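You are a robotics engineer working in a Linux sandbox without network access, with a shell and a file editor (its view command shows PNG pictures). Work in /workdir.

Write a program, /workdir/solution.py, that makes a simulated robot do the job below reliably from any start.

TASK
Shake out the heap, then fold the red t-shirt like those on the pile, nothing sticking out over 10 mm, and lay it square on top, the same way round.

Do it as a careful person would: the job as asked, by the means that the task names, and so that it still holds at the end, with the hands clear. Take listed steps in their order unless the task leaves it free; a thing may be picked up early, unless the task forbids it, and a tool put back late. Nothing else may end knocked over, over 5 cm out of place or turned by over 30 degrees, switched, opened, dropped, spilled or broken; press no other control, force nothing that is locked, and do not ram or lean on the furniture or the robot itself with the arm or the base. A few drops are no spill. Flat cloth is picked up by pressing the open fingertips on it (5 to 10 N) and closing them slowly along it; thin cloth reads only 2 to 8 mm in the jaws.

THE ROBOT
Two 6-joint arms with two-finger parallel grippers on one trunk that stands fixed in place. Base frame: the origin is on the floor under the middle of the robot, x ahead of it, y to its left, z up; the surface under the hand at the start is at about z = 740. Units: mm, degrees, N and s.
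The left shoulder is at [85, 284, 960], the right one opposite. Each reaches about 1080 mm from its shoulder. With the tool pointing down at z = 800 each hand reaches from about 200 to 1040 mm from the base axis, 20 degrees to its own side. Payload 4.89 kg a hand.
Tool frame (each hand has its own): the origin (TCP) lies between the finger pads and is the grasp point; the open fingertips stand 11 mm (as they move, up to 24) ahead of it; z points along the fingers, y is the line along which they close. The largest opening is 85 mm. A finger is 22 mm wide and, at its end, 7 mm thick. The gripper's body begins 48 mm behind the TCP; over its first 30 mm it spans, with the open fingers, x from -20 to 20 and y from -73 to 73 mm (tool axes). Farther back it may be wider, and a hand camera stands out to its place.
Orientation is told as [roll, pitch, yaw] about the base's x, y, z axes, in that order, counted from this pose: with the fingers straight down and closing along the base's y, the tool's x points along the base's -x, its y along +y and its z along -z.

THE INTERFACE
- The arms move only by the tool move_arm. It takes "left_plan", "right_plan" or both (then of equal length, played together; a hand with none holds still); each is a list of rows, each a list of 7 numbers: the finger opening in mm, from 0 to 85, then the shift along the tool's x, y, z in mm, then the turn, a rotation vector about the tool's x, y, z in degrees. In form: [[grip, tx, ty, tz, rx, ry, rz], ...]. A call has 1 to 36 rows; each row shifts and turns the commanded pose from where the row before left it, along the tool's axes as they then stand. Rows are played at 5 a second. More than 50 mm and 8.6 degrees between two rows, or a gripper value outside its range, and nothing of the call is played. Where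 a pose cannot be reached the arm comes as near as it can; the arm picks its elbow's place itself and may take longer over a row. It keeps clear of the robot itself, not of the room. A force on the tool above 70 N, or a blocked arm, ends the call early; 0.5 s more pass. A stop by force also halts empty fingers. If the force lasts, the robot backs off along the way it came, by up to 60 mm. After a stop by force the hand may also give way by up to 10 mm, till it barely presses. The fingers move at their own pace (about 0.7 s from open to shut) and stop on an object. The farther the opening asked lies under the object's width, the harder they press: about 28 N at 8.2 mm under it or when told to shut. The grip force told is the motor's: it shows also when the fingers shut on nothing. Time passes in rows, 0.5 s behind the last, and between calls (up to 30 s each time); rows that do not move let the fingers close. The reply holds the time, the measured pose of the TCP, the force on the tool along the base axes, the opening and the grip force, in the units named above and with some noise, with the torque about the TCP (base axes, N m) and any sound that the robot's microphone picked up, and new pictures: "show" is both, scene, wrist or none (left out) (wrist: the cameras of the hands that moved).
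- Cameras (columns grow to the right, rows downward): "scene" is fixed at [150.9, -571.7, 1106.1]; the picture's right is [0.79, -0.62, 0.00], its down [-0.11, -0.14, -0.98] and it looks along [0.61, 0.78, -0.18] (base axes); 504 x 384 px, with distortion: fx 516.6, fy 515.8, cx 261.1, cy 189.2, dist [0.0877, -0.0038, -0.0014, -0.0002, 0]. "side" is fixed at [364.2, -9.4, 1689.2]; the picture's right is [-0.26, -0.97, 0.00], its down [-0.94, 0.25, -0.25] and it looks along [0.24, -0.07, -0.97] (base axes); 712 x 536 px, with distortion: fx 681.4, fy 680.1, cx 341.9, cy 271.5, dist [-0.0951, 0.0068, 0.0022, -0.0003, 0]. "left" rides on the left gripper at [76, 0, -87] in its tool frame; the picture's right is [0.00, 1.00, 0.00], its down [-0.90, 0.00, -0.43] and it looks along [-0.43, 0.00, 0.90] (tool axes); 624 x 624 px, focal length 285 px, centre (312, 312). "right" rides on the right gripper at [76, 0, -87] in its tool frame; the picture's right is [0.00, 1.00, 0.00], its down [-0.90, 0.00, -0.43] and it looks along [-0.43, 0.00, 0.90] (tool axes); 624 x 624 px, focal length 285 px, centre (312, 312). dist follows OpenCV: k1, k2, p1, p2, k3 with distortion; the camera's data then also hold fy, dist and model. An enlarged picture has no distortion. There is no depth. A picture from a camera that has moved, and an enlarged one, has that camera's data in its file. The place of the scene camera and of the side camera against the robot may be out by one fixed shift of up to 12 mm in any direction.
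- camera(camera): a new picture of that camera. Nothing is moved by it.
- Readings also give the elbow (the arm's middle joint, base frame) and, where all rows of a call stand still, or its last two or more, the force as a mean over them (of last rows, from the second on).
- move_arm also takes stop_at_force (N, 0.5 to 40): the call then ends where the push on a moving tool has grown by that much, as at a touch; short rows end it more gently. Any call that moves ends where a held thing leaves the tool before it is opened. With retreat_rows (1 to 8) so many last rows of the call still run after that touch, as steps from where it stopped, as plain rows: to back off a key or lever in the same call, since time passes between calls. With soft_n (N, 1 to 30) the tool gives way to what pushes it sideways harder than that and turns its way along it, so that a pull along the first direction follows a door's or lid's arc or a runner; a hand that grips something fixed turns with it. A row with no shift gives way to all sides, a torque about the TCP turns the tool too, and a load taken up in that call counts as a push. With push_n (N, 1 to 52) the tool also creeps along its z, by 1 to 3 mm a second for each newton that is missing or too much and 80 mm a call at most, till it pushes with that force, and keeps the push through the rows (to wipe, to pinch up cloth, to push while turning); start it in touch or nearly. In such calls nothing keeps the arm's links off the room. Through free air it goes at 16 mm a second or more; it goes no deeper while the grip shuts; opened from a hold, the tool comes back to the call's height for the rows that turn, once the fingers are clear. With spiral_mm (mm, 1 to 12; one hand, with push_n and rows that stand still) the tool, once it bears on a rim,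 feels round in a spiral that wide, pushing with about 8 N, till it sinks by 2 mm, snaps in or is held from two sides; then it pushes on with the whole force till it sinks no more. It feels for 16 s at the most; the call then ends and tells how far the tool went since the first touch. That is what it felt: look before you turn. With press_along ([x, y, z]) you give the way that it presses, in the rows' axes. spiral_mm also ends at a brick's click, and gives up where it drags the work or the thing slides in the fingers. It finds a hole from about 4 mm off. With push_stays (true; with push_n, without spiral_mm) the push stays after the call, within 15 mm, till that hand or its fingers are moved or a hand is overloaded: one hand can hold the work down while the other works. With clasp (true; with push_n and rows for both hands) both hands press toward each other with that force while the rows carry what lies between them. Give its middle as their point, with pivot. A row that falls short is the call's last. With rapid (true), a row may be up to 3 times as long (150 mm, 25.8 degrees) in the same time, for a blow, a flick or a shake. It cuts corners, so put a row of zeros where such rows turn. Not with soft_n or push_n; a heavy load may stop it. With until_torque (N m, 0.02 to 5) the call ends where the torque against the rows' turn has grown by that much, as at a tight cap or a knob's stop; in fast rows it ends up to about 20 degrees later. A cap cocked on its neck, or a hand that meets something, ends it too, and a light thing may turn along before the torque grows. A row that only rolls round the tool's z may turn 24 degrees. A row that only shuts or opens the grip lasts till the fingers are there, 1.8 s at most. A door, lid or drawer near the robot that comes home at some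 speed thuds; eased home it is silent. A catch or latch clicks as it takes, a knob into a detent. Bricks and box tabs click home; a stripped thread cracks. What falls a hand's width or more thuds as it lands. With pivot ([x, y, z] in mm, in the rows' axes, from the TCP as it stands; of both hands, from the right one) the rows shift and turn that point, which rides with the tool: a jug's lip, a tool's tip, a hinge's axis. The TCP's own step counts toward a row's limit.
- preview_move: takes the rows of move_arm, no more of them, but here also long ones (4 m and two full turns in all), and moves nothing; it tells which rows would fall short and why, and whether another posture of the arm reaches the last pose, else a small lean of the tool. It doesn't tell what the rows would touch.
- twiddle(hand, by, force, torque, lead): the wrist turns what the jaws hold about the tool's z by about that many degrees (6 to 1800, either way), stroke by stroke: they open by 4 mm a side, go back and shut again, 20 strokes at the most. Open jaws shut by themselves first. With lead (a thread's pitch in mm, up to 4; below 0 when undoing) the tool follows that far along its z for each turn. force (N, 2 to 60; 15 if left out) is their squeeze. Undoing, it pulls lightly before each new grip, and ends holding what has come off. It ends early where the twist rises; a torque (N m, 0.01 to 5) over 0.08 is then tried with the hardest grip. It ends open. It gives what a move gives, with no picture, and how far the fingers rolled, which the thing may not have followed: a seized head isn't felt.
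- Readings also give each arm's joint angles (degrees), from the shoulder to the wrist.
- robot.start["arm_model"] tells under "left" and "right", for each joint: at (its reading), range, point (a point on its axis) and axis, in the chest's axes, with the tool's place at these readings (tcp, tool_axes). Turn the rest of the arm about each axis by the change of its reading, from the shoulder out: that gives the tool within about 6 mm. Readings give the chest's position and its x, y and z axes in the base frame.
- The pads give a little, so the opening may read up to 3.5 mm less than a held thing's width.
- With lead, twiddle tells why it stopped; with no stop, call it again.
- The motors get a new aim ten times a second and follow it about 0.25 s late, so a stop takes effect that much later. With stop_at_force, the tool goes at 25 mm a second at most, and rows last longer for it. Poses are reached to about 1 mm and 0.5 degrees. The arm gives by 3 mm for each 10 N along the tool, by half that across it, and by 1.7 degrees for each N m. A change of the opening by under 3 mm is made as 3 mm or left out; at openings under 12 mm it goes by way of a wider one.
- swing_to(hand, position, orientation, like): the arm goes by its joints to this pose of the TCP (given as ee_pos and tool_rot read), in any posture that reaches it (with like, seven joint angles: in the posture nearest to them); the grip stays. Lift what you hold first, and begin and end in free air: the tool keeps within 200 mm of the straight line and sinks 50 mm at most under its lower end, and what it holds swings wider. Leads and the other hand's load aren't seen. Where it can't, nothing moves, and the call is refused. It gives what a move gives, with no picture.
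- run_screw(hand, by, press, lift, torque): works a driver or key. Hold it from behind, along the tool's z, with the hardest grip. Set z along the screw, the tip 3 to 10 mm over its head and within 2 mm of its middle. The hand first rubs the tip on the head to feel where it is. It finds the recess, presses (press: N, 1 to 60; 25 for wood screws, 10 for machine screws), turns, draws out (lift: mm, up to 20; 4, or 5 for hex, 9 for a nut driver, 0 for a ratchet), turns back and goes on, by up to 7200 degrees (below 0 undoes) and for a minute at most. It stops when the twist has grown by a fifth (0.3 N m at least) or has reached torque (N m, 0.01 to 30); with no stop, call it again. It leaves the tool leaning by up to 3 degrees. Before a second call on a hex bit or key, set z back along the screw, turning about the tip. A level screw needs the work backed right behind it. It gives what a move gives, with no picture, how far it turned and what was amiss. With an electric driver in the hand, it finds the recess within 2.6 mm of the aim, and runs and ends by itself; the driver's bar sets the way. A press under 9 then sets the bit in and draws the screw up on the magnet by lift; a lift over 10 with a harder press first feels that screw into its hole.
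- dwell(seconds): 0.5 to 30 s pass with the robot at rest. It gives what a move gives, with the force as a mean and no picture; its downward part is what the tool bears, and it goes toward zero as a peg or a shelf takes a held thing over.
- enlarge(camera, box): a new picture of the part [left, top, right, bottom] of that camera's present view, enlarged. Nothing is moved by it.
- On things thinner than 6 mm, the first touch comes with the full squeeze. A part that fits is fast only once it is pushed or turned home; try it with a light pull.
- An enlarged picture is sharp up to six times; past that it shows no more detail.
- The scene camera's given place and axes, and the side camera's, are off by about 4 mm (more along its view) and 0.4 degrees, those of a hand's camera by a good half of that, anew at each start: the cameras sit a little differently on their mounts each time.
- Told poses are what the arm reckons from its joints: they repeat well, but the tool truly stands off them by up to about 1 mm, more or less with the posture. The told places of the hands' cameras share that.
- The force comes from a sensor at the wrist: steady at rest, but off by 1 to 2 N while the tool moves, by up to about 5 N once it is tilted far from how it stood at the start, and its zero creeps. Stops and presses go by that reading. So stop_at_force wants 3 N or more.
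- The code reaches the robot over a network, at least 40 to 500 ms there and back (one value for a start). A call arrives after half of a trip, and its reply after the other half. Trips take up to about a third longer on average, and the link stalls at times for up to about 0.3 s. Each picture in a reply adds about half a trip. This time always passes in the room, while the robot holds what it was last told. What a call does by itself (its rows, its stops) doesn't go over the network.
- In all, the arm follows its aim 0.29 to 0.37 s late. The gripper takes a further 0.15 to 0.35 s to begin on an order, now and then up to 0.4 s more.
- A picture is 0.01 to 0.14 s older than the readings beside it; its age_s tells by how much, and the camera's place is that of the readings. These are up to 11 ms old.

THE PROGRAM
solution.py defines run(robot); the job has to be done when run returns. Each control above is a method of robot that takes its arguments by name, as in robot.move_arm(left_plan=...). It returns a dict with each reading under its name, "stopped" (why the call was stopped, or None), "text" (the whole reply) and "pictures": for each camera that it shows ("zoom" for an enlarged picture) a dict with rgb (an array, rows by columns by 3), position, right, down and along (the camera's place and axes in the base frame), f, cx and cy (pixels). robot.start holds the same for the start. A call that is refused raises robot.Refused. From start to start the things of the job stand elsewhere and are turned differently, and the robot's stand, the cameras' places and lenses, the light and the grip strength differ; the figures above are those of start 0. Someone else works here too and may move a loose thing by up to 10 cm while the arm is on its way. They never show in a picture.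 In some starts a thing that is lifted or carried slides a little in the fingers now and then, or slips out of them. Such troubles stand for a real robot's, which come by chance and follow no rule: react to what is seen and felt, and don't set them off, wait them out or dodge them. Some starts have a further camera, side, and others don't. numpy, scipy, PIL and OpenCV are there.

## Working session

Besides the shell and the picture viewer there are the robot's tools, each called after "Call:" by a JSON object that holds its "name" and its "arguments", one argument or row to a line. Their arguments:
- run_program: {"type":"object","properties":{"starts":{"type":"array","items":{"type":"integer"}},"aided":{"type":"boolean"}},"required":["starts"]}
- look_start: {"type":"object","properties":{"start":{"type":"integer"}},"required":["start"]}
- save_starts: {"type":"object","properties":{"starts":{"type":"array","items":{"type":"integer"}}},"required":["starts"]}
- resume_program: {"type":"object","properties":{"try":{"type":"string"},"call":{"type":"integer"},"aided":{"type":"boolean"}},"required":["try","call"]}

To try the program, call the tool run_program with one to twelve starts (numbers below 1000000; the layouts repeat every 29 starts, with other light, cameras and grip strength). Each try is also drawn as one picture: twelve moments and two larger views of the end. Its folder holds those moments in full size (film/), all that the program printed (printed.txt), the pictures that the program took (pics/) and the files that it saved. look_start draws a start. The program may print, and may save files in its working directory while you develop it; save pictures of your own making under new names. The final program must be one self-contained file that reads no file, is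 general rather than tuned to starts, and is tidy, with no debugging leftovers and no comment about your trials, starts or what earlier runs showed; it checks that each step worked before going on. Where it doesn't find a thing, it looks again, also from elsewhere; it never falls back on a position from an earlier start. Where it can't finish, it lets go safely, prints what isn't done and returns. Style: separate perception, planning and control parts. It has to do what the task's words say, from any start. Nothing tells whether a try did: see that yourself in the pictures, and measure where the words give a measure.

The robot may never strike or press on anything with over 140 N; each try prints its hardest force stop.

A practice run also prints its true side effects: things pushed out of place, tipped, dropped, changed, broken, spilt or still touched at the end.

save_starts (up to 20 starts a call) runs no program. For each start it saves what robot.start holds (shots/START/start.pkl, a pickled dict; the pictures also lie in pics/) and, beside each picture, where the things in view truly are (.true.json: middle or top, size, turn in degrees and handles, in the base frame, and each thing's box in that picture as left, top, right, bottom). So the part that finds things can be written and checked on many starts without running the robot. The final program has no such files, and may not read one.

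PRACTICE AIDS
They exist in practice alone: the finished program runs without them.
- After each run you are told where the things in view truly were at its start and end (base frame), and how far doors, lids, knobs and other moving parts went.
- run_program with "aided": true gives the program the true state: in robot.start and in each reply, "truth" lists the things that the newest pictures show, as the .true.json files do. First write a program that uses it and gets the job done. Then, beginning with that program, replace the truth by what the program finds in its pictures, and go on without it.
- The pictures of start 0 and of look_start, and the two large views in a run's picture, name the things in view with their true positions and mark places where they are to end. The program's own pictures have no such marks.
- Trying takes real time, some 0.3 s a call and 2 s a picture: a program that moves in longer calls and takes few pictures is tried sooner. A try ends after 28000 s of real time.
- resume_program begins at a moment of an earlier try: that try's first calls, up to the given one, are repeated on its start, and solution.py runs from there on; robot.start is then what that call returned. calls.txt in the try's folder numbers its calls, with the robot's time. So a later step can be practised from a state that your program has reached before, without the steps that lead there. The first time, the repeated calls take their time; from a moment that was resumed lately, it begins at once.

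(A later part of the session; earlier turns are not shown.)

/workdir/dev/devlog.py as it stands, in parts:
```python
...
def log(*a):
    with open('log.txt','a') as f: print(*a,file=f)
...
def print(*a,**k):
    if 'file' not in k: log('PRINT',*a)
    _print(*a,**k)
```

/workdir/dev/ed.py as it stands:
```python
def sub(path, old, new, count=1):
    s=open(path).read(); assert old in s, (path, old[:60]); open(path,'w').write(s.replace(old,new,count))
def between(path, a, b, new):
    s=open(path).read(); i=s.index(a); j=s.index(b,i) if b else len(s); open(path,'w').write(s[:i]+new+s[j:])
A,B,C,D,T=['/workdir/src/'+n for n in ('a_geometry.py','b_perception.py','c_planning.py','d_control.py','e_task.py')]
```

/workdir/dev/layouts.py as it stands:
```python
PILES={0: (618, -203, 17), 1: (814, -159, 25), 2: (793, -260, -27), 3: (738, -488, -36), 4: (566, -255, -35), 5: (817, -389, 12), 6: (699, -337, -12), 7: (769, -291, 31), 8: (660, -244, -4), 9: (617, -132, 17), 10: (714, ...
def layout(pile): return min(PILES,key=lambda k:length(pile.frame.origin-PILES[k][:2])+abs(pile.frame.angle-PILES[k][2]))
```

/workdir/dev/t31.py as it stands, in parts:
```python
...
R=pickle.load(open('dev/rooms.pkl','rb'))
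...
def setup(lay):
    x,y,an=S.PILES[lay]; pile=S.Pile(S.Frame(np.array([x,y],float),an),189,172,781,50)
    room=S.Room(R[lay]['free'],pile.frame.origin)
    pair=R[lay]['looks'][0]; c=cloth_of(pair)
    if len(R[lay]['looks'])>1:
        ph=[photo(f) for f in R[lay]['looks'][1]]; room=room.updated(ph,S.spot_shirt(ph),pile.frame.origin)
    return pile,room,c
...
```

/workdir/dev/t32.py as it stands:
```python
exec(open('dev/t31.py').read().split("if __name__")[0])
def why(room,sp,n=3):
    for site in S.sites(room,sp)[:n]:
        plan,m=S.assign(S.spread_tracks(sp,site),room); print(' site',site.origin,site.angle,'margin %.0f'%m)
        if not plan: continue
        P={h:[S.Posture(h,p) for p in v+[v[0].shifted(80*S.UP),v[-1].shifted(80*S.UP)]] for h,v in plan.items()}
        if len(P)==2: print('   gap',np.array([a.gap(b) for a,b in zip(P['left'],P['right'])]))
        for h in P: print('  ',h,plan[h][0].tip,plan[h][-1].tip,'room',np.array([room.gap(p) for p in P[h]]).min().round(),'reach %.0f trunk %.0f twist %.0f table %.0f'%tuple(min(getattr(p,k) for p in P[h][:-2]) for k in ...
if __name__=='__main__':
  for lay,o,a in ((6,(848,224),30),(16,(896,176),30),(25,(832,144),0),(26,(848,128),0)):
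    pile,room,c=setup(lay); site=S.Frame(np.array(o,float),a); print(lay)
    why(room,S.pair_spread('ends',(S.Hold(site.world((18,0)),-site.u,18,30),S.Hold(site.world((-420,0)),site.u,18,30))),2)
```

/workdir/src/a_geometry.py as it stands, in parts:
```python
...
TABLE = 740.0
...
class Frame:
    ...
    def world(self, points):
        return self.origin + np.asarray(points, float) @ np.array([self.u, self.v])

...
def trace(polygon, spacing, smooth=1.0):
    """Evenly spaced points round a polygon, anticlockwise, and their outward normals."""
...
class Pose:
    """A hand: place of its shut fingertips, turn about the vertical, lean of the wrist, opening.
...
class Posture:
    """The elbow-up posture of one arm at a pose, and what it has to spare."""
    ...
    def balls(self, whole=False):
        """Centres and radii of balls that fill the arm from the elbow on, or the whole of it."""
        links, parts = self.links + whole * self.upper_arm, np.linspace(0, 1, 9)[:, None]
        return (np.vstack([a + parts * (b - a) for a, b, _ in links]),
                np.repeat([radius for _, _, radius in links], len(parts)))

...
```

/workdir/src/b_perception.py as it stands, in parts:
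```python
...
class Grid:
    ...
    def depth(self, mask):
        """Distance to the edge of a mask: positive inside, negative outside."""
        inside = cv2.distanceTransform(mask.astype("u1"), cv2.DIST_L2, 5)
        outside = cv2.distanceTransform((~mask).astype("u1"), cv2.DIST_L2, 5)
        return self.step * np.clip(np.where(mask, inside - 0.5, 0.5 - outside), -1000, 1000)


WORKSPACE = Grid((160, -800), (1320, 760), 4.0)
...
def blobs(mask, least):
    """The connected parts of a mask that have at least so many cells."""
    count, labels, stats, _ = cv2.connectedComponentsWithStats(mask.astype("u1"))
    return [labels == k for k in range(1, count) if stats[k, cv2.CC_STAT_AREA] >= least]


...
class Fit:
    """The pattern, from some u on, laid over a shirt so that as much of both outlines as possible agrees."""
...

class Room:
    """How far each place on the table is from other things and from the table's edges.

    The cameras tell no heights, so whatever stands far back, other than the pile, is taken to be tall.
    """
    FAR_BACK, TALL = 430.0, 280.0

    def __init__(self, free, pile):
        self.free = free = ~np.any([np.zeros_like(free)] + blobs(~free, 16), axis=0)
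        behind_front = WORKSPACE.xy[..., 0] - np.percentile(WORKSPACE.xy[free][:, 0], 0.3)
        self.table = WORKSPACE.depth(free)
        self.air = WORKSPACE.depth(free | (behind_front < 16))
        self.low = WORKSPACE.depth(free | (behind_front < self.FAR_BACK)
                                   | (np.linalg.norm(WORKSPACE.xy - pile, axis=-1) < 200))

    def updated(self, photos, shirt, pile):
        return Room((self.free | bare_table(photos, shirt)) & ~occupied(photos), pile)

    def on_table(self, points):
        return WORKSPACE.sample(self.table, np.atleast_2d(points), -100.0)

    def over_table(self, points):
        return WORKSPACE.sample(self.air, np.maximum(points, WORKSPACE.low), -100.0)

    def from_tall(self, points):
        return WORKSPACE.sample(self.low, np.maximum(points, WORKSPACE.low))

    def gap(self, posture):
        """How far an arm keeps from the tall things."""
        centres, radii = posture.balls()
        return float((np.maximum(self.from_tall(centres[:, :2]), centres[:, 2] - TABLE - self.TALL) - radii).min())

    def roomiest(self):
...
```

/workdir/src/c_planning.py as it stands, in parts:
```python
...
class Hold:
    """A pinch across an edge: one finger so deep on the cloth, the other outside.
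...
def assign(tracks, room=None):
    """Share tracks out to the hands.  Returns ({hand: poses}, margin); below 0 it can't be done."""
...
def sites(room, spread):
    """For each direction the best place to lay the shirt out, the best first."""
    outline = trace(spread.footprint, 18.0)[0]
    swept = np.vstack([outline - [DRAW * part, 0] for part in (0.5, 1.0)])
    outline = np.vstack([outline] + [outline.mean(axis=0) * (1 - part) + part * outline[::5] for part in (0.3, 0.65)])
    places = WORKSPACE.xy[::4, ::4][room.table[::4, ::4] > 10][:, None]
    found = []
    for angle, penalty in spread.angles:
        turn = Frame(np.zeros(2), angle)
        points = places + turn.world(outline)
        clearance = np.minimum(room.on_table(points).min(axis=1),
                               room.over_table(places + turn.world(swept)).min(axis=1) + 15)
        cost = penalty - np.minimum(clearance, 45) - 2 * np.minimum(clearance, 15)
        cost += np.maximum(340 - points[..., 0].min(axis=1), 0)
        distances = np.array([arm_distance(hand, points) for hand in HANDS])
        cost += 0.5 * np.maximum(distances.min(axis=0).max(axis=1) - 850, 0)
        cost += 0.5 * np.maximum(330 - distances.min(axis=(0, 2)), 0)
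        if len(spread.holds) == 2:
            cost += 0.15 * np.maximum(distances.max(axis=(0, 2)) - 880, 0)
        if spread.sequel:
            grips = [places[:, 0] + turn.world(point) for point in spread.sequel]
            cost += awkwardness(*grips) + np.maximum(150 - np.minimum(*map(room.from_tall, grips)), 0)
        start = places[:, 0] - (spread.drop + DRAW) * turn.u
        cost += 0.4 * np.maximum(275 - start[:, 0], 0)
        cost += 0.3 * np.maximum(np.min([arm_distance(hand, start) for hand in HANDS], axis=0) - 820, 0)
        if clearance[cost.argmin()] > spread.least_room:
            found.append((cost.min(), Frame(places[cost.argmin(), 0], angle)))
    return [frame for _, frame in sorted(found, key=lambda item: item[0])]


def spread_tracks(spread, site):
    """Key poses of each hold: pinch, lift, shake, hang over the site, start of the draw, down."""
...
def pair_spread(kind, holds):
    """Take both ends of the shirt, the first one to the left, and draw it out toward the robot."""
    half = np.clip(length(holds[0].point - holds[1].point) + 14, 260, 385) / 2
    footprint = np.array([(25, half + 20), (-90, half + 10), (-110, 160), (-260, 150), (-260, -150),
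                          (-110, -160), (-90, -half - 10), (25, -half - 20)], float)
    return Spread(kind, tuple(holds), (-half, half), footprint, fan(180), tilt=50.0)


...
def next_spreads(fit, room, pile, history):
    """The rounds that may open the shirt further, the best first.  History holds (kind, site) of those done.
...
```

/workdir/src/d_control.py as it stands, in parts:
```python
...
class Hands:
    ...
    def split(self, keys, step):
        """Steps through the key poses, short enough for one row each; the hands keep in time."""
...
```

```bash
cd /workdir; cat > dev/t34.py <<'E'
exec(open('dev/t32.py').read().split("if __name__ ==")[0].rsplit("if __name__",1)[0])
for lay in (16,25,6,26,28,3):
    pile,room,c=setup(lay); sp=S.next_spreads(S.Fit(c),room,pile,[])[0]; print(lay)
    for site in S.sites(room,sp)[:5]:
        plan,m=S.assign(S.spread_tracks(sp,site),room)
        e=S.pair_spread('ends',(S.Hold(site.world((18,0)),-site.u,18,30),S.Hold(site.world((-420,0)),site.u,18,30)))
        p2,m2=S.assign(S.spread_tracks(e,S.sites(room,e)[0]),room)
        out=S.trace(sp.footprint,18)[0]
        print('  ',site.origin,site.angle,'margin %.0f ends %.0f'%(m,m2),'tall %.0f clear %.0f'%(room.from_tall(site.origin[None])[0],room.on_table(site.world(out)).min()),'start',site.world((-525,0)))
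        if m2<8 and p2:
            q=S.Posture('left',p2['left'][0]); cs,rs=q.balls(); g=np.maximum(room.from_tall(cs[:,:2]),cs[:,2]-740-280)-rs; k=g.argmin(); print('      ball',k//9,cs[k],g[k].round(),p2['left'][0].yaw,p2['left'][0].lean)
E
python3 dev/t34.py
```

```text
16
   [880. 144.] 30 margin 122 ends 2 tall 158 clear 36 start [ 425. -118.]
      ball 5 [ 814.  293. 1011.] 2.0 -60.0 [0. 0.]
   [896. 144.] 15 margin 122 ends -11 tall 158 clear 35 start [389.   8.]
      ball 5 [ 832.  289. 1011.] -11.0 -75.00000000000003 [0. 0.]
   [864. 112.] 0 margin 131 ends -28 tall 192 clear 17 start [339. 112.]
      ball 5 [ 807.  257. 1011.] 29.0 -90.0 [0. 0.]
   [816. 176.] 45 margin 110 ends 58 tall 137 clear 6 start [ 445. -195.]
   [480. 160.] 150 margin 127 ends 58 tall 404 clear 18 start [ 935. -102.]
25
   [832. 192.] 30 margin 120 ends 6 tall 152 clear 40 start [377. -70.]
      ball 5 [ 759.  337. 1011.] 6.0 -60.0 [0. 0.]
   [848. 192.] 15 margin 120 ends -6 tall 150 clear 39 start [341.  56.]
      ball 5 [ 777.  333. 1011.] -6.0 -75.00000000000003 [0. 0.]
   [448. 272.] 135 margin 129 ends 60 tall 371 clear 23 start [819. -99.]
   [832. 128.] 0 margin 120 ends -12 tall 216 clear 37 start [307. 128.]
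      ball 5 [ 773.  272. 1011.] 45.0 -90.0 [0. 0.]
   [448. 224.] 150 margin 133 ends 60 tall 381 clear 38 start [903. -38.]
6
   [800. 176.] 45 margin 121 ends 39 tall 177 clear 53 start [ 429. -195.]
   [832. 192.] 30 margin 126 ends 6 tall 158 clear 40 start [377. -70.]
      ball 5 [ 759.  337. 1011.] 6.0 -60.0 [0. 0.]
   [848. 192.] 15 margin 120 ends -6 tall 155 clear 39 start [341.  56.]
      ball 5 [ 777.  333. 1011.] -6.0 -75.00000000000003 [0. 0.]
   [448. 256.] 135 margin 134 ends 101 tall 374 clear 32 start [ 819. -115.]
   [832. 128.] 0 margin 125 ends -12 tall 222 clear 37 start [307. 128.]
      ball 5 [ 773.  272. 1011.] 45.0 -90.0 [0. 0.]
26
   [800. 128.] 45 margin 121 ends 67 tall 233 clear 49 start [ 429. -243.]
   [848. 192.] 30 margin 125 ends 1 tall 162 clear 52 start [393. -70.]
      ball 5 [ 775.  336. 1011.] 1.0 -60.0 [0. 0.]
   [864. 176.] 15 margin 133 ends 4 tall 181 clear 51 start [357.  40.]
      ball 5 [ 795.  319. 1011.] 4.0 -75.00000000000003 [0. 0.]
   [448. 272.] 135 margin 129 ends 109 tall 377 clear 21 start [819. -99.]
   [848. 128.] 0 margin 124 ends -22 tall 226 clear 49 start [323. 128.]
      ball 5 [ 789.  272. 1011.] 50.0 -90.0 [0. 0.]
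28
   [800.  96.] 45 margin 94 ends 28 tall 163 clear 45 start [ 429. -275.]
   [848.  96.] 30 margin 78 ends -18 tall 160 clear 52 start [ 393. -166.]
      ball 5 [ 791.  249. 1011.] -18.0 -60.0 [0. 0.]
   [848.  96.] 15 margin 73 ends -18 tall 160 clear 35 start [341. -40.]
      ball 5 [ 793.  246. 1011.] -18.0 -75.00000000000003 [0. 0.]
   [848.  32.] 0 margin 121 ends 5 tall 224 clear 45 start [323.  32.]
      ball 5 [ 805.  183. 1011.] 33.0 -90.0 [0. 0.]
   [448. 192.] 135 margin 121 ends 87 tall 376 clear 9 start [ 819. -179.]
3
   [560.  48.] 135 margin 127 ends 80 tall 365 clear 44 start [ 931. -323.]
   [544. -96.] 150 margin 122 ends 80 tall 442 clear 34 start [ 999. -358.]
   [864.  16.] 45 margin 96 ends 43 tall 149 clear 17 start [ 493. -355.]
   [912.   0.] 30 margin 122 ends 25 tall 156 clear 20 start [ 457. -262.]
   [ 528. -192.] 165 margin 120 ends -14 tall 512 clear 25 start [1035. -328.]
      ball 5 [ 527.  -27. 1011.] 371.0 74.99999999999999 [-0.  0.]
```

```bash
cd /workdir; python3 - <<'E'
exec(open('/workdir/dev/ed.py').read())
sub(C,"np.maximum(150 - np.minimum(*map(room.from_tall, grips)), 0)","np.maximum(210 - np.minimum(*map(room.from_tall, grips)), 0)")
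E
python3 dev/t31.py | cut -c1-150
```

```text
0 single l@[784.  96.]/15 | ends lr@[400. 112.]/180 rev None | faceup: None None | down: hem lr@[704. 112.]/0 | folds [100.  97.  39.  44.] clear True
1 single l@[800. 112.]/15 | ends lr@[400. 112.]/180 rev None | faceup: turn lr@[512. -80.]/-105 | then hem lr@[720. 128.]/20 | down: hem lr@[720. 128.
2 single l@[784. -32.]/15 | ends lr@[368.  16.]/180 rev None | faceup: turn lr@[ 496. -224.]/-105 | then hem lr@[704.  64.]/30 | down: hem lr@[704.  6
3 single r@[560.  48.]/135 | ends lr@[ 528. -160.]/180 rev None | faceup: None None | down: hem lr@[ 864. -160.]/0 | folds [64. 25. 40. 48.] clear Tru
4 single r@[784.  80.]/15 | ends lr@[560. 128.]/150 rev None | faceup: None None | down: hem lr@[720. -16.]/-10 | folds [106.  97.  40.  50.] clear Tr
5 single r@[800. -32.]/30 | ends lr@[ 416. -128.]/180 rev None | faceup: turn lr@[496.  48.]/105 | then hem lr@[720. -64.]/30 | down: hem lr@[720. -64
6 single r@[784. 128.]/45 | ends lr@[448.  16.]/180 rev None | faceup: None None | down: hem lr@[784.   0.]/0 | folds [74. 74. 40. 48.] clear True swi
7 single r@[784. -48.]/15 | ends lr@[368.   0.]/180 rev None | faceup: turn lr@[ 496. -208.]/-105 | then hem lr@[704.  80.]/30 | down: hem lr@[704.  8
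9 single l@[784. 160.]/15 | ends lr@[416. 208.]/180 rev lr@[416. 208.]/180 | faceup: turn lr@[576. 400.]/75 | then hem lr@[736. 192.]/0 | down: hem lr
10 single r@[784. -48.]/15 | ends lr@[400. -48.]/190 rev None | faceup: turn lr@[416. 144.]/105 | then hem lr@[720. -64.]/-10 | down: hem lr@[720. -64
11 single r@[784.  80.]/15 | ends lr@[368.  16.]/180 rev None | faceup: None None | down: hem lr@[720.   0.]/0 | folds [79. 87. 40. 48.] clear True sw
12 single r@[784. -32.]/15 | ends lr@[368. -32.]/180 rev None | faceup: turn lr@[ 624. -144.]/-120 | then hem lr@[720. -48.]/0 | down: hem lr@[720. -4
13 single r@[816. 128.]/15 | ends lr@[384.  80.]/180 rev None | faceup: None None | down: hem lr@[736.  32.]/-10 | folds [113. 100.  40.  49.] clear T
14 single r@[784. -48.]/15 | ends lr@[400. -96.]/190 rev None | faceup: turn lr@[ 480. -224.]/-120 | then hem lr@[704. -80.]/-10 | down: hem lr@[704. 
15 single r@[784. -48.]/15 | ends lr@[368. -16.]/180 rev None | faceup: turn lr@[ 480. -224.]/-105 | then hem lr@[720.   0.]/0 | down: hem lr@[720.   
16 single r@[864.  96.]/30 | ends lr@[448.  32.]/180 rev None | faceup: None None | down: hem lr@[800. -32.]/-10 | folds [96. 92. 40. 50.] clear False
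17 single l@[816. 144.]/15 | ends lr@[416. 176.]/180 rev lr@[416. 176.]/180 | faceup: turn lr@[480. -32.]/-120 | then hem lr@[736. 192.]/10 | down: he
18 single l@[784.  80.]/15 | ends lr@[368.  48.]/180 rev None | faceup: turn lr@[ 416. -128.]/-120 | then hem lr@[752.  48.]/0 | down: hem lr@[752.  4
19 single l@[784.  80.]/15 | ends lr@[400.  48.]/190 rev None | faceup: turn lr@[ 448. -160.]/-105 | then hem lr@[896.  32.]/-20 | down: hem lr@[896. 
20 single r@[784.  80.]/15 | ends lr@[400. -16.]/190 rev None | faceup: turn lr@[ 496. -224.]/-105 | then hem lr@[704.  64.]/30 | down: hem lr@[704.  
23 single l@[784.  80.]/15 | ends lr@[368.  64.]/180 rev None | faceup: None None | down: hem lr@[704.  64.]/0 | folds [99. 94. 40. 37.] clear True sw
24 single r@[784.  80.]/15 | ends lr@[368. -16.]/180 rev None | faceup: turn lr@[ 624. -144.]/-120 | then hem lr@[720. -80.]/-10 | down: hem lr@[720. 
25 single r@[848. 128.]/15 | ends lr@[416.  64.]/180 rev lr@[416.  64.]/180 | faceup: None None | down: hem lr@[752.  16.]/-10 | folds [110.  99.  40.
26 single r@[800. 128.]/45 | ends lr@[448.  16.]/180 rev None | faceup: turn lr@[ 544. -208.]/-105 | then hem lr@[784.   0.]/0 | down: hem lr@[784.   
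28 single r@[784.  48.]/45 | ends lr@[448. -64.]/180 rev None | faceup: None None | down: hem lr@[768.   0.]/20 | folds [109. 120.  39.  48.] clear Tr
```

```bash
cd /workdir; cat > dev/t35.py <<'E'
import re
exec(open('dev/t31.py').read().split("if __name__")[0])
rows=[]
pat=re.compile(r'([lr]) (\[[-\d, ]+\]) (-?\d+) (\[[-\d, ]+\]) e(\d+) w([\d.]+)')
rooms={l:S.Room(R[l]['free'],np.array(S.PILES[l][:2])) for l in R}
for f in sorted(glob.glob('runs/0[23]*_start*/log.txt')):
    lay=int(f.split('start')[1].split('/')[0])%29
    if int(f[5:8])<22 or lay not in R or int(f[5:8]) in (28,29,30,31): continue
    kind=''
    for i,l in enumerate(open(f).read().split('\n')):
        if l.startswith('SPREAD'): kind=l.split()[1]
        if l.startswith('WIDTH'): kind='fold'
        if l.startswith('PACKET'): kind='transfer'
        for h,t,y,le,e,w in pat.findall(l):
            p=S.Pose(np.array(eval(t),float),float(y),np.array(eval(le),float),float(w)); g=rooms[lay].gap(S.Posture('left' if h=='l' else 'right',p))
            if g<20: rows.append((g,f[5:-8],lay,kind,h,t,y,le,w))
seen=set()
for r in sorted(rows,key=lambda r:r[0]):
    if r[1:5] not in seen: seen.add(r[1:5]); print('%.0f'%r[0],*r[1:])
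E
python3 dev/t35.py
```

```text
-87 032_start91 4 turn l [688, 320, 756] -30 [12, 22] 2.9
-59 023_start47 18 transfer r [741, -320, 797] -11 [-7, -34] 6.9
-36 023_start46 17 transfer r [846, -144, 794] 10 [6, -34] 5.6
-35 026_start74 16 single l [894, 176, 754] -60 [12, 13] 2.1
-35 023_start53 24 transfer r [655, -387, 791] -2 [-1, -35] 4.0
-33 023_start49 20 transfer r [901, -267, 796] 3 [2, -35] 2.4
-32 023_start45 16 single l [878, 160, 755] -60 [15, 13] 2.1
-32 023_start52 23 transfer r [711, -275, 795] 17 [11, -33] 4.0
-32 026_start72 14 transfer r [704, -440, 876] 120 [-26, -15] 34.0
-32 024_start52 23 transfer r [665, -284, 796] 23 [14, -32] 4.0
-30 023_start48 19 fold l [691, 211, 760] -69 [33, 13] 1.6
-29 026_start64 6 single l [849, 223, 755] -60 [21, 13] 1.5
-28 024_start31 2 transfer r [812, -332, 799] -27 [-16, -31] 6.0
-28 023_start43 14 fold l [690, 109, 762] -69 [33, 12] 2.0
-28 026_start65 7 transfer r [721, -393, 876] 121 [-26, -15] 33.8
-28 026_start60 2 hem l [675, 169, 755] 111 [24, 9] 1.9
-28 026_start68 10 hem l [658, 170, 755] 111 [23, 9] 2.4
-27 032_start91 4 hem l [916, 201, 742] -29 [0, 0] 31.7
-27 032_start99 12 fold l [717, 158, 745] -71 [0, 0] 31.7
-27 032_start99 12 hem l [659, 203, 755] 111 [23, 9] 3.2
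-27 022_start39 10 hem l [661, 168, 756] -70 [23, 9] 2.3
-27 026_start72 14 hem l [675, 170, 756] 110 [23, 9] 2.0
-26 024_start49 20 hem l [673, 187, 756] 111 [24, 9] 1.6
-26 026_start63 5 hem l [714, 47, 756] 100 [25, 4] 2.5
-26 032_start89 2 hem l [676, 170, 756] 110 [23, 8] 3.3
-26 024_start31 2 hem l [677, 170, 756] 110 [23, 8] 2.0
-26 022_start34 5 hem l [713, 54, 756] -80 [24, 4] 3.1
-26 023_start43 14 hem l [676, 170, 757] 110 [23, 9] 1.6
-25 023_start49 20 hem l [676, 187, 757] 111 [23, 9] 1.9
-25 032_start115 28 hem l [761, 110, 756] 100 [25, 4] 2.4
-25 022_start31 2 hem l [676, 171, 757] 110 [23, 8] 2.4
-25 032_start92 5 hem l [714, 48, 757] 100 [24, 4] 2.4
-25 026_start77 19 hem l [677, 264, 756] -70 [23, 9] 1.6
-25 023_start48 19 hem l [676, 264, 756] -70 [23, 9] 1.6
-24 022_start41 12 hem l [697, 144, 757] 100 [25, 4] 2.5
-22 032_start105 18 hem l [696, 228, 756] 100 [24, 4] 2.0
-19 023_start47 18 hem l [698, 225, 757] 100 [24, 4] 2.4
-19 023_start55 26 single l [799, 129, 756] -45 [18, 18] 2.4
-18 023_start48 19 transfer r [760, -260, 800] -21 [-12, -32] 4.0
-17 026_start74 16 hem l [799, 145, 755] 90 [25, 0] 2.3
-15 024_start31 2 fold l [682, 99, 760] -69 [33, 13] 1.6
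-12 023_start49 20 fold l [695, 121, 760] -69 [33, 12] 3.5
-12 023_start43 14 transfer r [831, -359, 798] 30 [18, -30] 3.6
-11 032_start91 4 hem r [698, 326, 825] -29 [-10, -11] 31.7
-10 026_start73 15 hem l [712, 162, 756] 100 [25, 4] 2.3
-10 024_start47 18 hem l [683, 208, 757] 100 [24, 4] 2.1
-9 023_start44 15 hem l [713, 161, 756] -81 [25, 4] 2.0
-9 026_start74 16 ends l [903, 171, 743] -67 [0, 0] 2.7
-8 023_start54 25 hem l [768, 178, 755] 90 [25, 0] 2.0
-7 032_start102 15 hem l [713, 159, 756] 100 [25, 4] 2.6
-6 032_start91 4 sleeves l [671, 307, 825] -2 [0, 0] 36.5
-6 026_start72 14 fold l [732, 26, 753] 20 [-11, 33] 2.8
-5 023_start42 13 transfer r [717, -257, 799] 2 [1, -35] 3.7
-5 026_start65 7 hem l [714, 160, 757] 101 [24, 5] 3.4
-4 022_start36 7 hem l [713, 160, 756] 100 [25, 5] 2.4
-4 022_start40 11  r [704, -424, 960] 0 [0, -9] 85.3
-4 024_start40 11  r [704, -425, 960] 0 [0, -9] 85.3
-4 032_start99 12  r [652, -471, 960] 0 [0, -9] 85.3
-4 032_start99 12 transfer r [652, -470, 960] 0 [0, -9] 85.3
-4 024_start43 14  r [807, -461, 960] 0 [0, -9] 85.2
-4 024_start47 18  r [730, -359, 960] 0 [0, -9] 85.2
-4 026_start72 14  r [807, -455, 960] 0 [0, -9] 85.2
-4 026_start73 15  r [838, -407, 960] 0 [0, -9] 85.2
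-4 032_start105 18  r [736, -365, 960] 0 [0, -9] 85.2
-4 032_start105 18 transfer r [734, -362, 960] 0 [0, -9] 85.2
-4 032_start113 26  r [857, -425, 960] 0 [0, -9] 85.2
-4 023_start55 26  r [857, -424, 960] 0 [0, -9] 85.1
-4 032_start102 15 transfer r [835, -405, 960] 0 [0, -9] 85.1
-4 026_start70 12  r [647, -471, 960] 0 [0, -9] 85.0
-4 026_start73 15 transfer r [840, -405, 960] 0 [0, -9] 84.8
-4 032_start105 18 fold l [728, 111, 828] 4 [-3, 35] 22.0
-3 023_start47 18  r [731, -358, 960] 0 [0, -9] 85.2
-3 022_start30 1  r [858, -287, 961] 0 [0, -9] 85.3
-3 024_start30 1  r [859, -287, 961] 0 [0, -9] 85.3
-3 026_start84 26  r [858, -424, 961] 0 [0, -9] 85.3
-3 026_start84 26 transfer r [857, -425, 961] 0 [0, -9] 85.3
-3 022_start41 12  r [657, -469, 961] 0 [0, -9] 85.2
-3 023_start43 14  r [807, -461, 961] 0 [0, -9] 85.2
-3 023_start44 15  r [842, -404, 961] 0 [0, -9] 85.2
-3 024_start36 7  r [820, -419, 961] 0 [0, -9] 85.2
-3 024_start41 12  r [655, -469, 961] 0 [0, -9] 85.2
-3 032_start113 26 transfer r [856, -424, 961] 0 [0, -9] 85.2
-3 023_start55 26 transfer r [857, -426, 961] 0 [0, -9] 85.1
-3 026_start65 7  r [817, -415, 961] 0 [0, -9] 85.1
-3 026_start70 12 transfer r [650, -471, 961] 0 [0, -9] 85.0
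-2 024_start42 13 hem l [721, 228, 757] 91 [25, 0] 2.3
-2 022_start36 7  r [819, -417, 962] 0 [0, -9] 85.2
-2 026_start83 25 hem l [751, 180, 756] 90 [25, 0] 2.3
-1 023_start45 16 ends l [897, 144, 745] -87 [0, 0] 36.4
-1 023_start42 13 hem l [720, 227, 756] 90 [25, 0] 2.3
-0 032_start102 15  r [834, -399, 960] 0 [0, -9] 85.1
3 023_start53 24  r [661, -452, 960] 0 [0, -9] 85.2
4 032_start99 12 turn l [670, 209, 741] -68 [0, 0] 32.4
4 026_start64 6 ends l [846, 226, 743] -64 [0, 0] 2.2
5 023_start43 14 transfer l [686, 125, 826] 26 [-14, 31] 34.0
6 023_start52 23 hem l [705, 197, 757] 91 [25, 0] 2.4
6 024_start52 23 hem l [705, 197, 756] 90 [25, 0] 2.4
8 023_start47 18 fold l [691, 164, 757] -78 [35, 7] 2.4
8 032_start96 9  r [670, -259, 961] 0 [0, -9] 85.2
9 024_start41 12 hem l [720, 83, 756] 91 [25, 0] 2.5
9 026_start70 12 hem l [719, 82, 756] 90 [25, 0] 2.8
9 032_start87 0 transfer r [668, -327, 959] 0 [0, -9] 85.3
10 032_start87 0  r [668, -326, 961] 0 [0, -9] 85.3
11 026_start83 25 single l [832, 144, 756] 90 [20, 1] 2.3
11 032_start96 9 transfer r [667, -257, 962] 0 [0, -9] 85.2
12 024_start30 1 transfer r [910, -187, 802] 115 [4, 5] 4.1
13 032_start115 28 transfer r [808, -487, 959] 0 [0, -9] 85.2
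14 024_start46 17 hem l [713, 323, 755] 100 [25, 4] 2.4
14 023_start46 17  r [813, -237, 960] 0 [0, -9] 85.2
14 024_start46 17  r [814, -237, 961] 0 [0, -9] 85.2
14 032_start91 4 ends l [645, 302, 833] -30 [-22, 12] 25.6
15 026_start68 10 fold l [699, 105, 745] -68 [0, 0] 32.7
15 032_start89 2 single l [800, 99, 757] 90 [22, 1] 2.4
15 032_start115 28  r [811, -484, 961] 0 [0, -9] 85.2
16 023_start47 18 transfer l [713, 168, 829] 11 [-3, 16] 45.9
16 022_start35 6  r [753, -458, 960] 0 [0, -9] 85.1
17 024_start31 2 single l [802, 95, 756] 90 [23, 1] 2.0
17 032_start89 2 transfer r [844, -386, 960] 0 [0, -9] 85.2
17 022_start31 2 single l [800, 96, 756] 90 [22, 1] 2.0
17 024_start54 25 single l [849, 128, 756] 90 [16, 3] 2.4
17 023_start54 25 single l [848, 128, 756] 90 [16, 3] 2.4
18 023_start46 17 hem l [714, 321, 757] 101 [24, 4] 2.4
18 026_start60 2 transfer r [843, -385, 960] 0 [0, -9] 85.2
18 032_start89 2  r [846, -385, 960] 0 [0, -9] 85.2
18 026_start60 2 single l [799, 95, 756] 90 [22, 1] 2.4
18 026_start64 6 transfer r [749, -460, 962] 0 [0, -9] 85.1
19 026_start64 6  r [748, -461, 960] 0 [0, -9] 85.1
19 022_start40 11 hem l [720, 129, 755] 91 [25, 0] 1.7
19 023_start48 19 transfer l [686, 208, 827] 24 [-14, 32] 34.4
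19 024_start40 11 hem l [719, 129, 756] 90 [25, 0] 2.3
20 026_start60 2  r [847, -383, 961] 0 [0, -9] 85.2
```

```bash
cd /workdir; python3 - <<'E'
exec(open('/workdir/dev/ed.py').read())
between(B,'class Room:','    def updated','''class Room:
    """How far each place on the table is from other things and from the table's edges.

    The cameras tell no heights.  So whatever stands far back, other than the pile, is taken to
    rise steeply, like a stand or a card that leans back.
    """
    FAR_BACK, TALL, STEEPNESS = 420.0, 275.0, 3.0

    def __init__(self, free, pile):
        self.free = free = ~np.any([np.zeros_like(free)] + blobs(~free, 16), axis=0)
        self.front = np.percentile(WORKSPACE.xy[free][:, 0], 0.3)
        behind_front = WORKSPACE.xy[..., 0] - self.front
        self.table = WORKSPACE.depth(free)
        self.air = WORKSPACE.depth(free | (behind_front < 16))
        self.low = WORKSPACE.depth(free | (behind_front < self.FAR_BACK)
                                   | (np.linalg.norm(WORKSPACE.xy - pile, axis=-1) < 200))

''')
sub(B,'''        return float((np.maximum(self.from_tall(centres[:, :2]), centres[:, 2] - TABLE - self.TALL) - radii).min())
''','''        heights = centres[:, 2] - TABLE
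        before = self.front + self.FAR_BACK + heights / self.STEEPNESS - centres[:, 0]
        return float((np.max([self.from_tall(centres[:, :2]), heights - self.TALL, before], axis=0) - radii).min())
''')
E
python3 dev/t35.py | grep -v "transfer r\|  r \[" ; python3 dev/t31.py | cut -c1-250 | sed 's/| faceup.*| down/| down/'
```

```text
-59 032_start91 4 turn l [688, 320, 756] -30 [12, 22] 2.9
-27 032_start91 4 hem l [916, 201, 742] -29 [0, 1] 2.9
-25 023_start48 19 fold l [691, 211, 760] -69 [33, 13] 1.6
-25 023_start43 14 fold l [690, 109, 762] -69 [33, 12] 2.0
-19 032_start105 18 hem l [698, 223, 756] -79 [24, 5] 3.6
-19 022_start41 12 hem l [697, 144, 757] 100 [25, 4] 2.5
-17 023_start47 18 hem l [698, 225, 757] 100 [24, 4] 2.4
-12 024_start31 2 fold l [682, 99, 760] -69 [33, 13] 1.6
-11 032_start91 4 hem r [698, 326, 825] -29 [-10, -11] 31.7
-8 024_start47 18 hem l [683, 208, 757] 100 [24, 4] 2.1
-5 032_start91 4 sleeves l [671, 305, 742] -3 [0, 0] 37.1
-4 023_start43 14 hem l [676, 170, 757] 110 [23, 9] 1.6
-4 032_start102 15 hem l [713, 159, 756] 100 [25, 4] 2.6
-3 026_start64 6 single l [849, 223, 755] -60 [21, 13] 1.5
-3 023_start48 19 hem l [687, 273, 833] -70 [23, 9] 25.6
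-3 023_start44 15 hem l [713, 161, 756] -81 [25, 4] 2.0
-3 026_start72 14 hem l [675, 170, 756] 110 [23, 9] 2.0
-3 022_start36 7 hem l [713, 160, 756] 100 [25, 5] 2.4
-2 023_start49 20 fold l [695, 121, 760] -69 [33, 12] 3.5
-2 026_start73 15 hem l [712, 162, 756] 100 [25, 4] 2.3
1 026_start77 19 hem l [689, 269, 834] -70 [23, 9] 25.7
2 026_start65 7 hem l [714, 160, 757] 101 [24, 5] 3.4
2 032_start99 12 hem l [658, 206, 756] 109 [23, 9] 2.5
2 026_start74 16 single l [901, 182, 833] -60 [11, 13] 26.0
10 022_start39 10 hem l [673, 172, 833] -70 [23, 9] 26.5
10 032_start99 12 turn l [670, 209, 741] -68 [0, 0] 32.4
12 026_start83 25 single l [832, 144, 756] 90 [20, 1] 2.3
12 024_start52 23 hem l [705, 197, 756] 90 [25, 0] 2.4
12 023_start52 23 hem l [705, 197, 757] 91 [25, 0] 2.4
15 023_start45 16 single l [889, 169, 835] -60 [12, 13] 25.5
17 024_start31 2 single l [802, 95, 756] 90 [23, 1] 2.0
17 022_start31 2 single l [800, 96, 756] 90 [22, 1] 2.0
17 023_start54 25 single l [848, 128, 756] 90 [16, 3] 2.4
17 024_start54 25 single l [849, 128, 756] 90 [16, 3] 2.4
17 026_start68 10 hem l [658, 170, 755] 111 [23, 9] 2.4
18 032_start89 2 single l [801, 95, 756] 90 [22, 1] 2.1
18 026_start60 2 single l [799, 95, 756] 90 [22, 1] 2.4
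19 023_start47 18 fold l [691, 164, 757] -78 [35, 7] 2.4
0 single l@[784.  96.]/15 | ends lr@[400. 112.]/180 rev None | down: hem lr@[704. 112.]/0 | folds [100.  97.  39.  44.] clear True swing False lean 31 7s
1 single l@[800. 112.]/15 | ends lr@[400. 112.]/180 rev None | down: hem lr@[720. 128.]/20 | folds [93. 99. 40. 48.] clear True swing False lean 31 7s
2 single l@[784. -32.]/15 | ends lr@[368.  16.]/180 rev None | down: hem lr@[720.  48.]/20 | folds [105. 121.  40.  48.] clear True swing True lean 51 6s
3 single r@[560.  48.]/135 | ends lr@[ 528. -160.]/180 rev None | down: hem lr@[ 864. -160.]/0 | folds [64. 25. 40. 48.] clear True swing True lean 61 7s
4 single r@[784.  80.]/15 | ends lr@[560. 128.]/150 rev None | down: hem lr@[720. -16.]/-10 | folds [106.  97.  40.  50.] clear True swing False lean 31 8s
5 single r@[800. -32.]/30 | ends lr@[ 416. -128.]/180 rev None | down: hem lr@[736. -80.]/10 | folds [104. 103.  38.  50.] clear True swing True lean 51 6s
6 single l@[784. 128.]/45 | ends lr@[448.  16.]/180 rev None | down: hem lr@[784.   0.]/0 | folds [74. 74. 40. 48.] clear True swing False lean 48 6s
7 single r@[784. -48.]/15 | ends lr@[368.   0.]/180 rev None | down: hem lr@[720.  48.]/20 | folds [105. 121.  40.  41.] clear True swing False lean 31 6s
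9 single l@[784. 160.]/15 | ends lr@[416. 208.]/180 rev lr@[416. 208.]/180 | down: hem lr@[736. 192.]/0 | folds [32. 97. 33. 47.] clear True swing False lean 31 6s
10 single r@[784. -48.]/15 | ends lr@[400. -48.]/190 rev None | down: hem lr@[704.  48.]/20 | folds [105. 122.  40.  48.] clear True swing False lean 34 7s
11 single r@[784.  80.]/15 | ends lr@[368.  16.]/180 rev None | down: hem lr@[720.   0.]/0 | folds [79. 87. 40. 48.] clear True swing False lean 31 7s
12 single r@[784. -32.]/15 | ends lr@[368. -32.]/180 rev None | down: hem lr@[720. -48.]/0 | folds [91. 73. 40. 20.] clear True swing False lean 31 8s
13 single r@[816. 128.]/15 | ends lr@[384.  80.]/180 rev None | down: hem lr@[720.  96.]/0 | folds [96. 93. 40. 48.] clear True swing False lean 31 7s
14 single r@[784. -48.]/15 | ends lr@[400. -96.]/190 rev None | down: hem lr@[704.  64.]/30 | folds [119. 139.  37.  45.] clear True swing False lean 31 6s
15 single r@[784. -48.]/15 | ends lr@[368. -16.]/180 rev None | down: hem lr@[720.  48.]/20 | folds [105. 121.  40.  48.] clear True swing True lean 51 6s
16 single r@[864.  96.]/30 | ends lr@[448.  32.]/180 rev None | down: hem lr@[800.  16.]/0 | folds [66. 68. 40. 48.] clear True swing False lean 31 6s
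17 single l@[816. 144.]/15 | ends lr@[416. 176.]/180 rev lr@[416. 176.]/180 | down: hem lr@[736. 192.]/10 | folds [46. 65. 40. 50.] clear True swing False lean 31 8s
18 single l@[784.  80.]/15 | ends lr@[368.  48.]/180 rev None | down: hem lr@[704. 160.]/20 | folds [75. 84. 40. 48.] clear True swing False lean 31 8s
19 single l@[784.  80.]/15 | ends lr@[400.  48.]/190 rev None | down: hem lr@[720. 144.]/20 | folds [86. 95. 40. 48.] clear True swing False lean 33 6s
20 single r@[784.  80.]/15 | ends lr@[400. -16.]/190 rev None | down: hem lr@[720.  64.]/20 | folds [104. 119.  40.  48.] clear True swing False lean 41 8s
23 single l@[784.  80.]/15 | ends lr@[368.  64.]/180 rev None | down: hem lr@[704.  64.]/0 | folds [99. 94. 40. 37.] clear True swing False lean 31 9s
24 single r@[784.  80.]/15 | ends lr@[368. -16.]/180 rev None | down: hem lr@[720. -80.]/-10 | folds [86. 86. 40. 50.] clear True swing False lean 31 8s
25 single r@[848. 128.]/15 | ends lr@[416.  64.]/180 rev lr@[416.  64.]/180 | down: hem lr@[752.  48.]/0 | folds [72. 84. 40. 48.] clear True swing False lean 32 8s
26 single r@[800. 128.]/45 | ends lr@[448.  16.]/180 rev None | down: hem lr@[784.   0.]/0 | folds [74. 74. 40. 48.] clear True swing True lean 51 8s
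28 single r@[784.  48.]/45 | ends lr@[448. -64.]/180 rev None | down: hem lr@[784. -16.]/10 | folds [ 98. 102.  40.  50.] clear True swing True lean 51 8s
```

```bash
cd /workdir; grep -c "def passages" src/c_planning.py; grep -H PACKET runs/032*/log.txt runs/026*/log.txt | sed 's/runs.//; s/.log.txt:PACKET//' | cut -c1-215
```

```text
1
032_start102 [473. -23.] ang 194.2 L 194 W 171 fill 0.92 out 2.1 lead 5.2 [] onpile [-519.  -69.] [-279.  165.] turn -132.6 ["its front doesn't lie on top", 'it lies askew', "it lies off the pile's edges"]
032_start102 [ 768. -267.] ang -29.9 L 164 W 168 fill 0.85 out 7.1 lead 1.7 ["it isn't as long as those on the pile", "it isn't square"] onpile [-101.  -84.] [59. 90.] turn 3.5 ["it lies off the pile's edges"]
032_start105 [465.  33.] ang 195.7 L 194 W 179 fill 0.92 out 1.8 lead 9.4 [] onpile [-377.  111.] [-146.  342.] turn -153.3 ["its front doesn't lie on top", 'it lies askew', "it lies off the pile's edges"]
032_start105 [ 682. -238.] ang -12.5 L 201 W 194 fill 0.87 out 7.5 lead -2.2 ['the hem sticks out beyond the shoulders'] onpile [-100.  -98.] [100.  97.] turn -1.5 []
032_start105 [478.  78.] ang 187.8 L 190 W 178 fill 0.93 out 2.7 lead 3.8 [] onpile [-363.  165.] [-145.  378.] turn -161.2 ["its front doesn't lie on top", 'it lies askew', "it lies off the pile's edges"]
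032_start105 [ 683. -240.] ang -8.4 L 202 W 176 fill 0.89 out 5.5 lead 4.7 [] onpile [-99. -87.] [107.  89.] turn 2.1 []
032_start113 [519.   2.] ang 183.1 L 198 W 177 fill 0.91 out 1.7 lead 12.7 [] onpile [-514.   -4.] [-276.  232.] turn -145.5 ["its front doesn't lie on top", 'it lies askew', "it lies off the pile's edges"]
032_start113 [ 782. -285.] ang -32.3 L 151 W 183 fill 0.85 out 11.9 lead 0.1 ["it isn't as long as those on the pile", "it isn't square", 'something sticks out at a side'] onpile [-103.  -90.] [50. 93.] turn -1.0 ["
032_start115 [535. -83.] ang 194.9 L 198 W 173 fill 0.90 out 2.9 lead 13.3 [] onpile [-328.  181.] [-111.  381.] turn -164.8 ["its front doesn't lie on top", 'it lies askew', "it lies off the pile's edges"]
032_start115 [ 753. -363.] ang -1.5 L 206 W 181 fill 0.85 out 9.3 lead 12.3 [] onpile [-106.  -90.] [99. 92.] turn -1.3 []
032_start87 [437. 102.] ang 179.3 L 198 W 168 fill 0.91 out 1.3 lead 14.4 [] onpile [-187.  244.] [ 38. 444.] turn 161.7 ["its front doesn't lie on top", 'it lies askew', "it lies off the pile's edges"]
032_start87 [ 617. -204.] ang 14.8 L 202 W 171 fill 0.89 out 4.3 lead 8.9 [] onpile [-101.  -88.] [105.  83.] turn -2.7 []
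032_start89 [474. -44.] ang 200.3 L 192 W 177 fill 0.92 out 1.9 lead -0.2 ['the hem sticks out beyond the shoulders'] onpile [-502.  -65.] [-259.  171.] turn -132.7 ["its front doesn't lie on top", 'it lies askew', 
032_start89 [472. -45.] ang 199.1 L 192 W 184 fill 0.93 out 1.3 lead -1.0 ['the hem sticks out beyond the shoulders'] onpile [-511.  -64.] [-259.  175.] turn -134.0 ["its front doesn't lie on top", 'it lies askew', 
032_start89 [ 772. -249.] ang -27.7 L 156 W 183 fill 0.89 out 5.1 lead 2.5 ["it isn't as long as those on the pile"] onpile [-103.  -86.] [55. 96.] turn -0.9 ["it lies off the pile's edges"]
032_start91 [431.   2.] ang 186.0 L 193 W 186 fill 0.87 out 5.5 lead 7.7 [] onpile [-370.   16.] [-135.  247.] turn -138.5 ["its front doesn't lie on top", 'it lies askew', "it lies off the pile's edges"]
032_start91 [ 570. -256.] ang -34.7 L 201 W 190 fill 0.86 out 5.8 lead 11.5 [] onpile [-94. -93.] [107.  98.] turn 0.7 []
032_start92 [ 479. -149.] ang 191.1 L 195 W 173 fill 0.92 out 1.5 lead 10.4 [] onpile [-376.  222.] [-178.  396.] turn 178.7 ["its front doesn't lie on top", 'it lies askew', "it lies off the pile's edges"]
032_start92 [ 818. -386.] ang 12.6 L 195 W 180 fill 0.91 out 2.5 lead 3.1 [] onpile [-95. -86.] [100.  94.] turn 0.3 []
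032_start96 [467. 195.] ang 183.0 L 192 W 179 fill 0.92 out 2.4 lead 1.3 [] onpile [-147.  257.] [ 69. 459.] turn 165.7 ["its front doesn't lie on top", 'it lies askew', "it lies off the pile's edges"]
032_start96 [ 616. -135.] ang 20.1 L 197 W 176 fill 0.91 out 3.4 lead 5.5 [] onpile [-99. -86.] [102.  91.] turn 2.9 []
032_start99 [471.  10.] ang 199.8 L 197 W 177 fill 0.91 out 2.5 lead 11.6 [] onpile [-44. 279.] [171. 466.] turn 170.7 ["its front doesn't lie on top", 'it lies askew', "it lies off the pile's edges"]
032_start99 [ 600. -348.] ang 25.5 L 202 W 175 fill 0.91 out 3.8 lead 8.3 [] onpile [-103.  -91.] [104.  88.] turn -3.5 []
026_start60 [471. -39.] ang 200.4 L 195 W 177 fill 0.91 out 2.5 lead 9.8 [] onpile [-505.  -62.] [-261.  175.] turn -132.7 ["its front doesn't lie on top", 'it lies askew', "it lies off the pile's edges"]
026_start60 [ 789. -262.] ang -25.0 L 210 W 193 fill 0.84 out 10.4 lead 10.4 ["it isn't square", 'something sticks out at a side'] onpile [-106.  -96.] [106.  98.] turn 2.0 []
026_start63 [ 474. -128.] ang 188.8 L 193 W 176 fill 0.90 out 2.2 lead 9.6 [] onpile [-378.  240.] [-181.  421.] turn 176.7 ["its front doesn't lie on top", 'it lies askew', "it lies off the pile's edges"]
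026_start63 [ 806. -397.] ang 11.7 L 197 W 193 fill 0.85 out 6.5 lead 6.9 [] onpile [-109. -100.] [88. 94.] turn -0.4 []
026_start64 [520.  -8.] ang 184.5 L 193 W 182 fill 0.90 out 2.3 lead 4.4 [] onpile [-348.  184.] [-125.  389.] turn -163.9 ["its front doesn't lie on top", 'it lies askew', "it lies off the pile's edges"]
026_start64 [ 699. -338.] ang -13.5 L 199 W 181 fill 0.88 out 6.4 lead 6.3 [] onpile [-98. -91.] [101.  90.] turn -2.0 []
026_start65 [483. -25.] ang 192.7 L 196 W 173 fill 0.90 out 1.7 lead 12.7 [] onpile [-215.  269.] [  7. 476.] turn 161.7 ["its front doesn't lie on top", 'it lies askew', "it lies off the pile's edges"]
026_start65 [ 772. -288.] ang 29.6 L 198 W 181 fill 0.90 out 2.8 lead 3.3 [] onpile [-94. -92.] [105.  89.] turn -1.5 []
026_start68 [463. -52.] ang 204.5 L 192 W 182 fill 0.88 out 6.0 lead 1.5 [] onpile [-360.  142.] [-123.  359.] turn -157.2 ["its front doesn't lie on top", 'it lies askew', "it lies off the pile's edges"]
026_start68 [ 709. -299.] ang 2.6 L 194 W 185 fill 0.89 out 4.6 lead 5.5 [] onpile [-98. -93.] [97. 92.] turn 0.4 []
026_start70 [457. -66.] ang 182.7 L 196 W 177 fill 0.90 out 2.5 lead 9.5 [] onpile [-95. 205.] [132. 425.] turn 153.6 ["its front doesn't lie on top", 'it lies askew', "it lies off the pile's edges"]
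026_start72 [479. -53.] ang 202.6 L 194 W 175 fill 0.89 out 3.5 lead 11.4 [] onpile [-197.  291.] [ 10. 473.] turn 172.8 ["its front doesn't lie on top", 'it lies askew', "it lies off the pile's edges"]
026_start72 [ 757. -336.] ang 28.8 L 197 W 171 fill 0.91 out 4.4 lead 5.3 [] onpile [-91. -89.] [106.  84.] turn -0.9 []
026_start73 [471. -21.] ang 189.8 L 196 W 181 fill 0.91 out 2.0 lead 11.5 [] onpile [-521.  -73.] [-281.  168.] turn -136.8 ["its front doesn't lie on top", 'it lies askew', "it lies off the pile's edges"]
026_start73 [ 781. -283.] ang -34.1 L 208 W 191 fill 0.86 out 5.3 lead 12.0 [] onpile [-108.  -99.] [99. 92.] turn -0.5 []
026_start74 [539.   3.] ang 184.0 L 195 W 174 fill 0.90 out 3.5 lead 8.7 [] onpile [-272.  184.] [-68. 362.] turn -175.4 ["its front doesn't lie on top", 'it lies askew', "it lies off the pile's edges"]
026_start74 [ 712. -274.] ang -0.9 L 198 W 193 fill 0.87 out 6.0 lead 5.1 [] onpile [-93. -96.] [104.  97.] turn -0.4 []
026_start77 [485.  26.] ang 202.4 L 199 W 173 fill 0.90 out 2.4 lead 14.8 [] onpile [-415.    3.] [-184.  240.] turn -136.6 ["its front doesn't lie on top", 'it lies askew', "it lies off the pile's edges"]
026_start77 [ 736. -192.] ang -21.4 L 197 W 182 fill 0.87 out 8.2 lead 5.7 [] onpile [-93. -88.] [104.  94.] turn -0.4 []
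026_start83 [491.  39.] ang 184.5 L 190 W 179 fill 0.90 out 2.9 lead 4.1 [] onpile [-409.   24.] [-174.  259.] turn -138.4 ["its front doesn't lie on top", 'it lies askew', "it lies off the pile's edges"]
026_start83 [ 640. -251.] ang -38.7 L 197 W 173 fill 0.91 out 2.9 lead 8.8 [] onpile [-97. -92.] [99. 83.] turn -1.6 []
026_start84 [522.   2.] ang 176.7 L 193 W 172 fill 0.92 out 1.7 lead 10.3 [] onpile [-511.    6.] [-281.  229.] turn -152.1 ["its front doesn't lie on top", 'it lies askew', "it lies off the pile's edges"]
```

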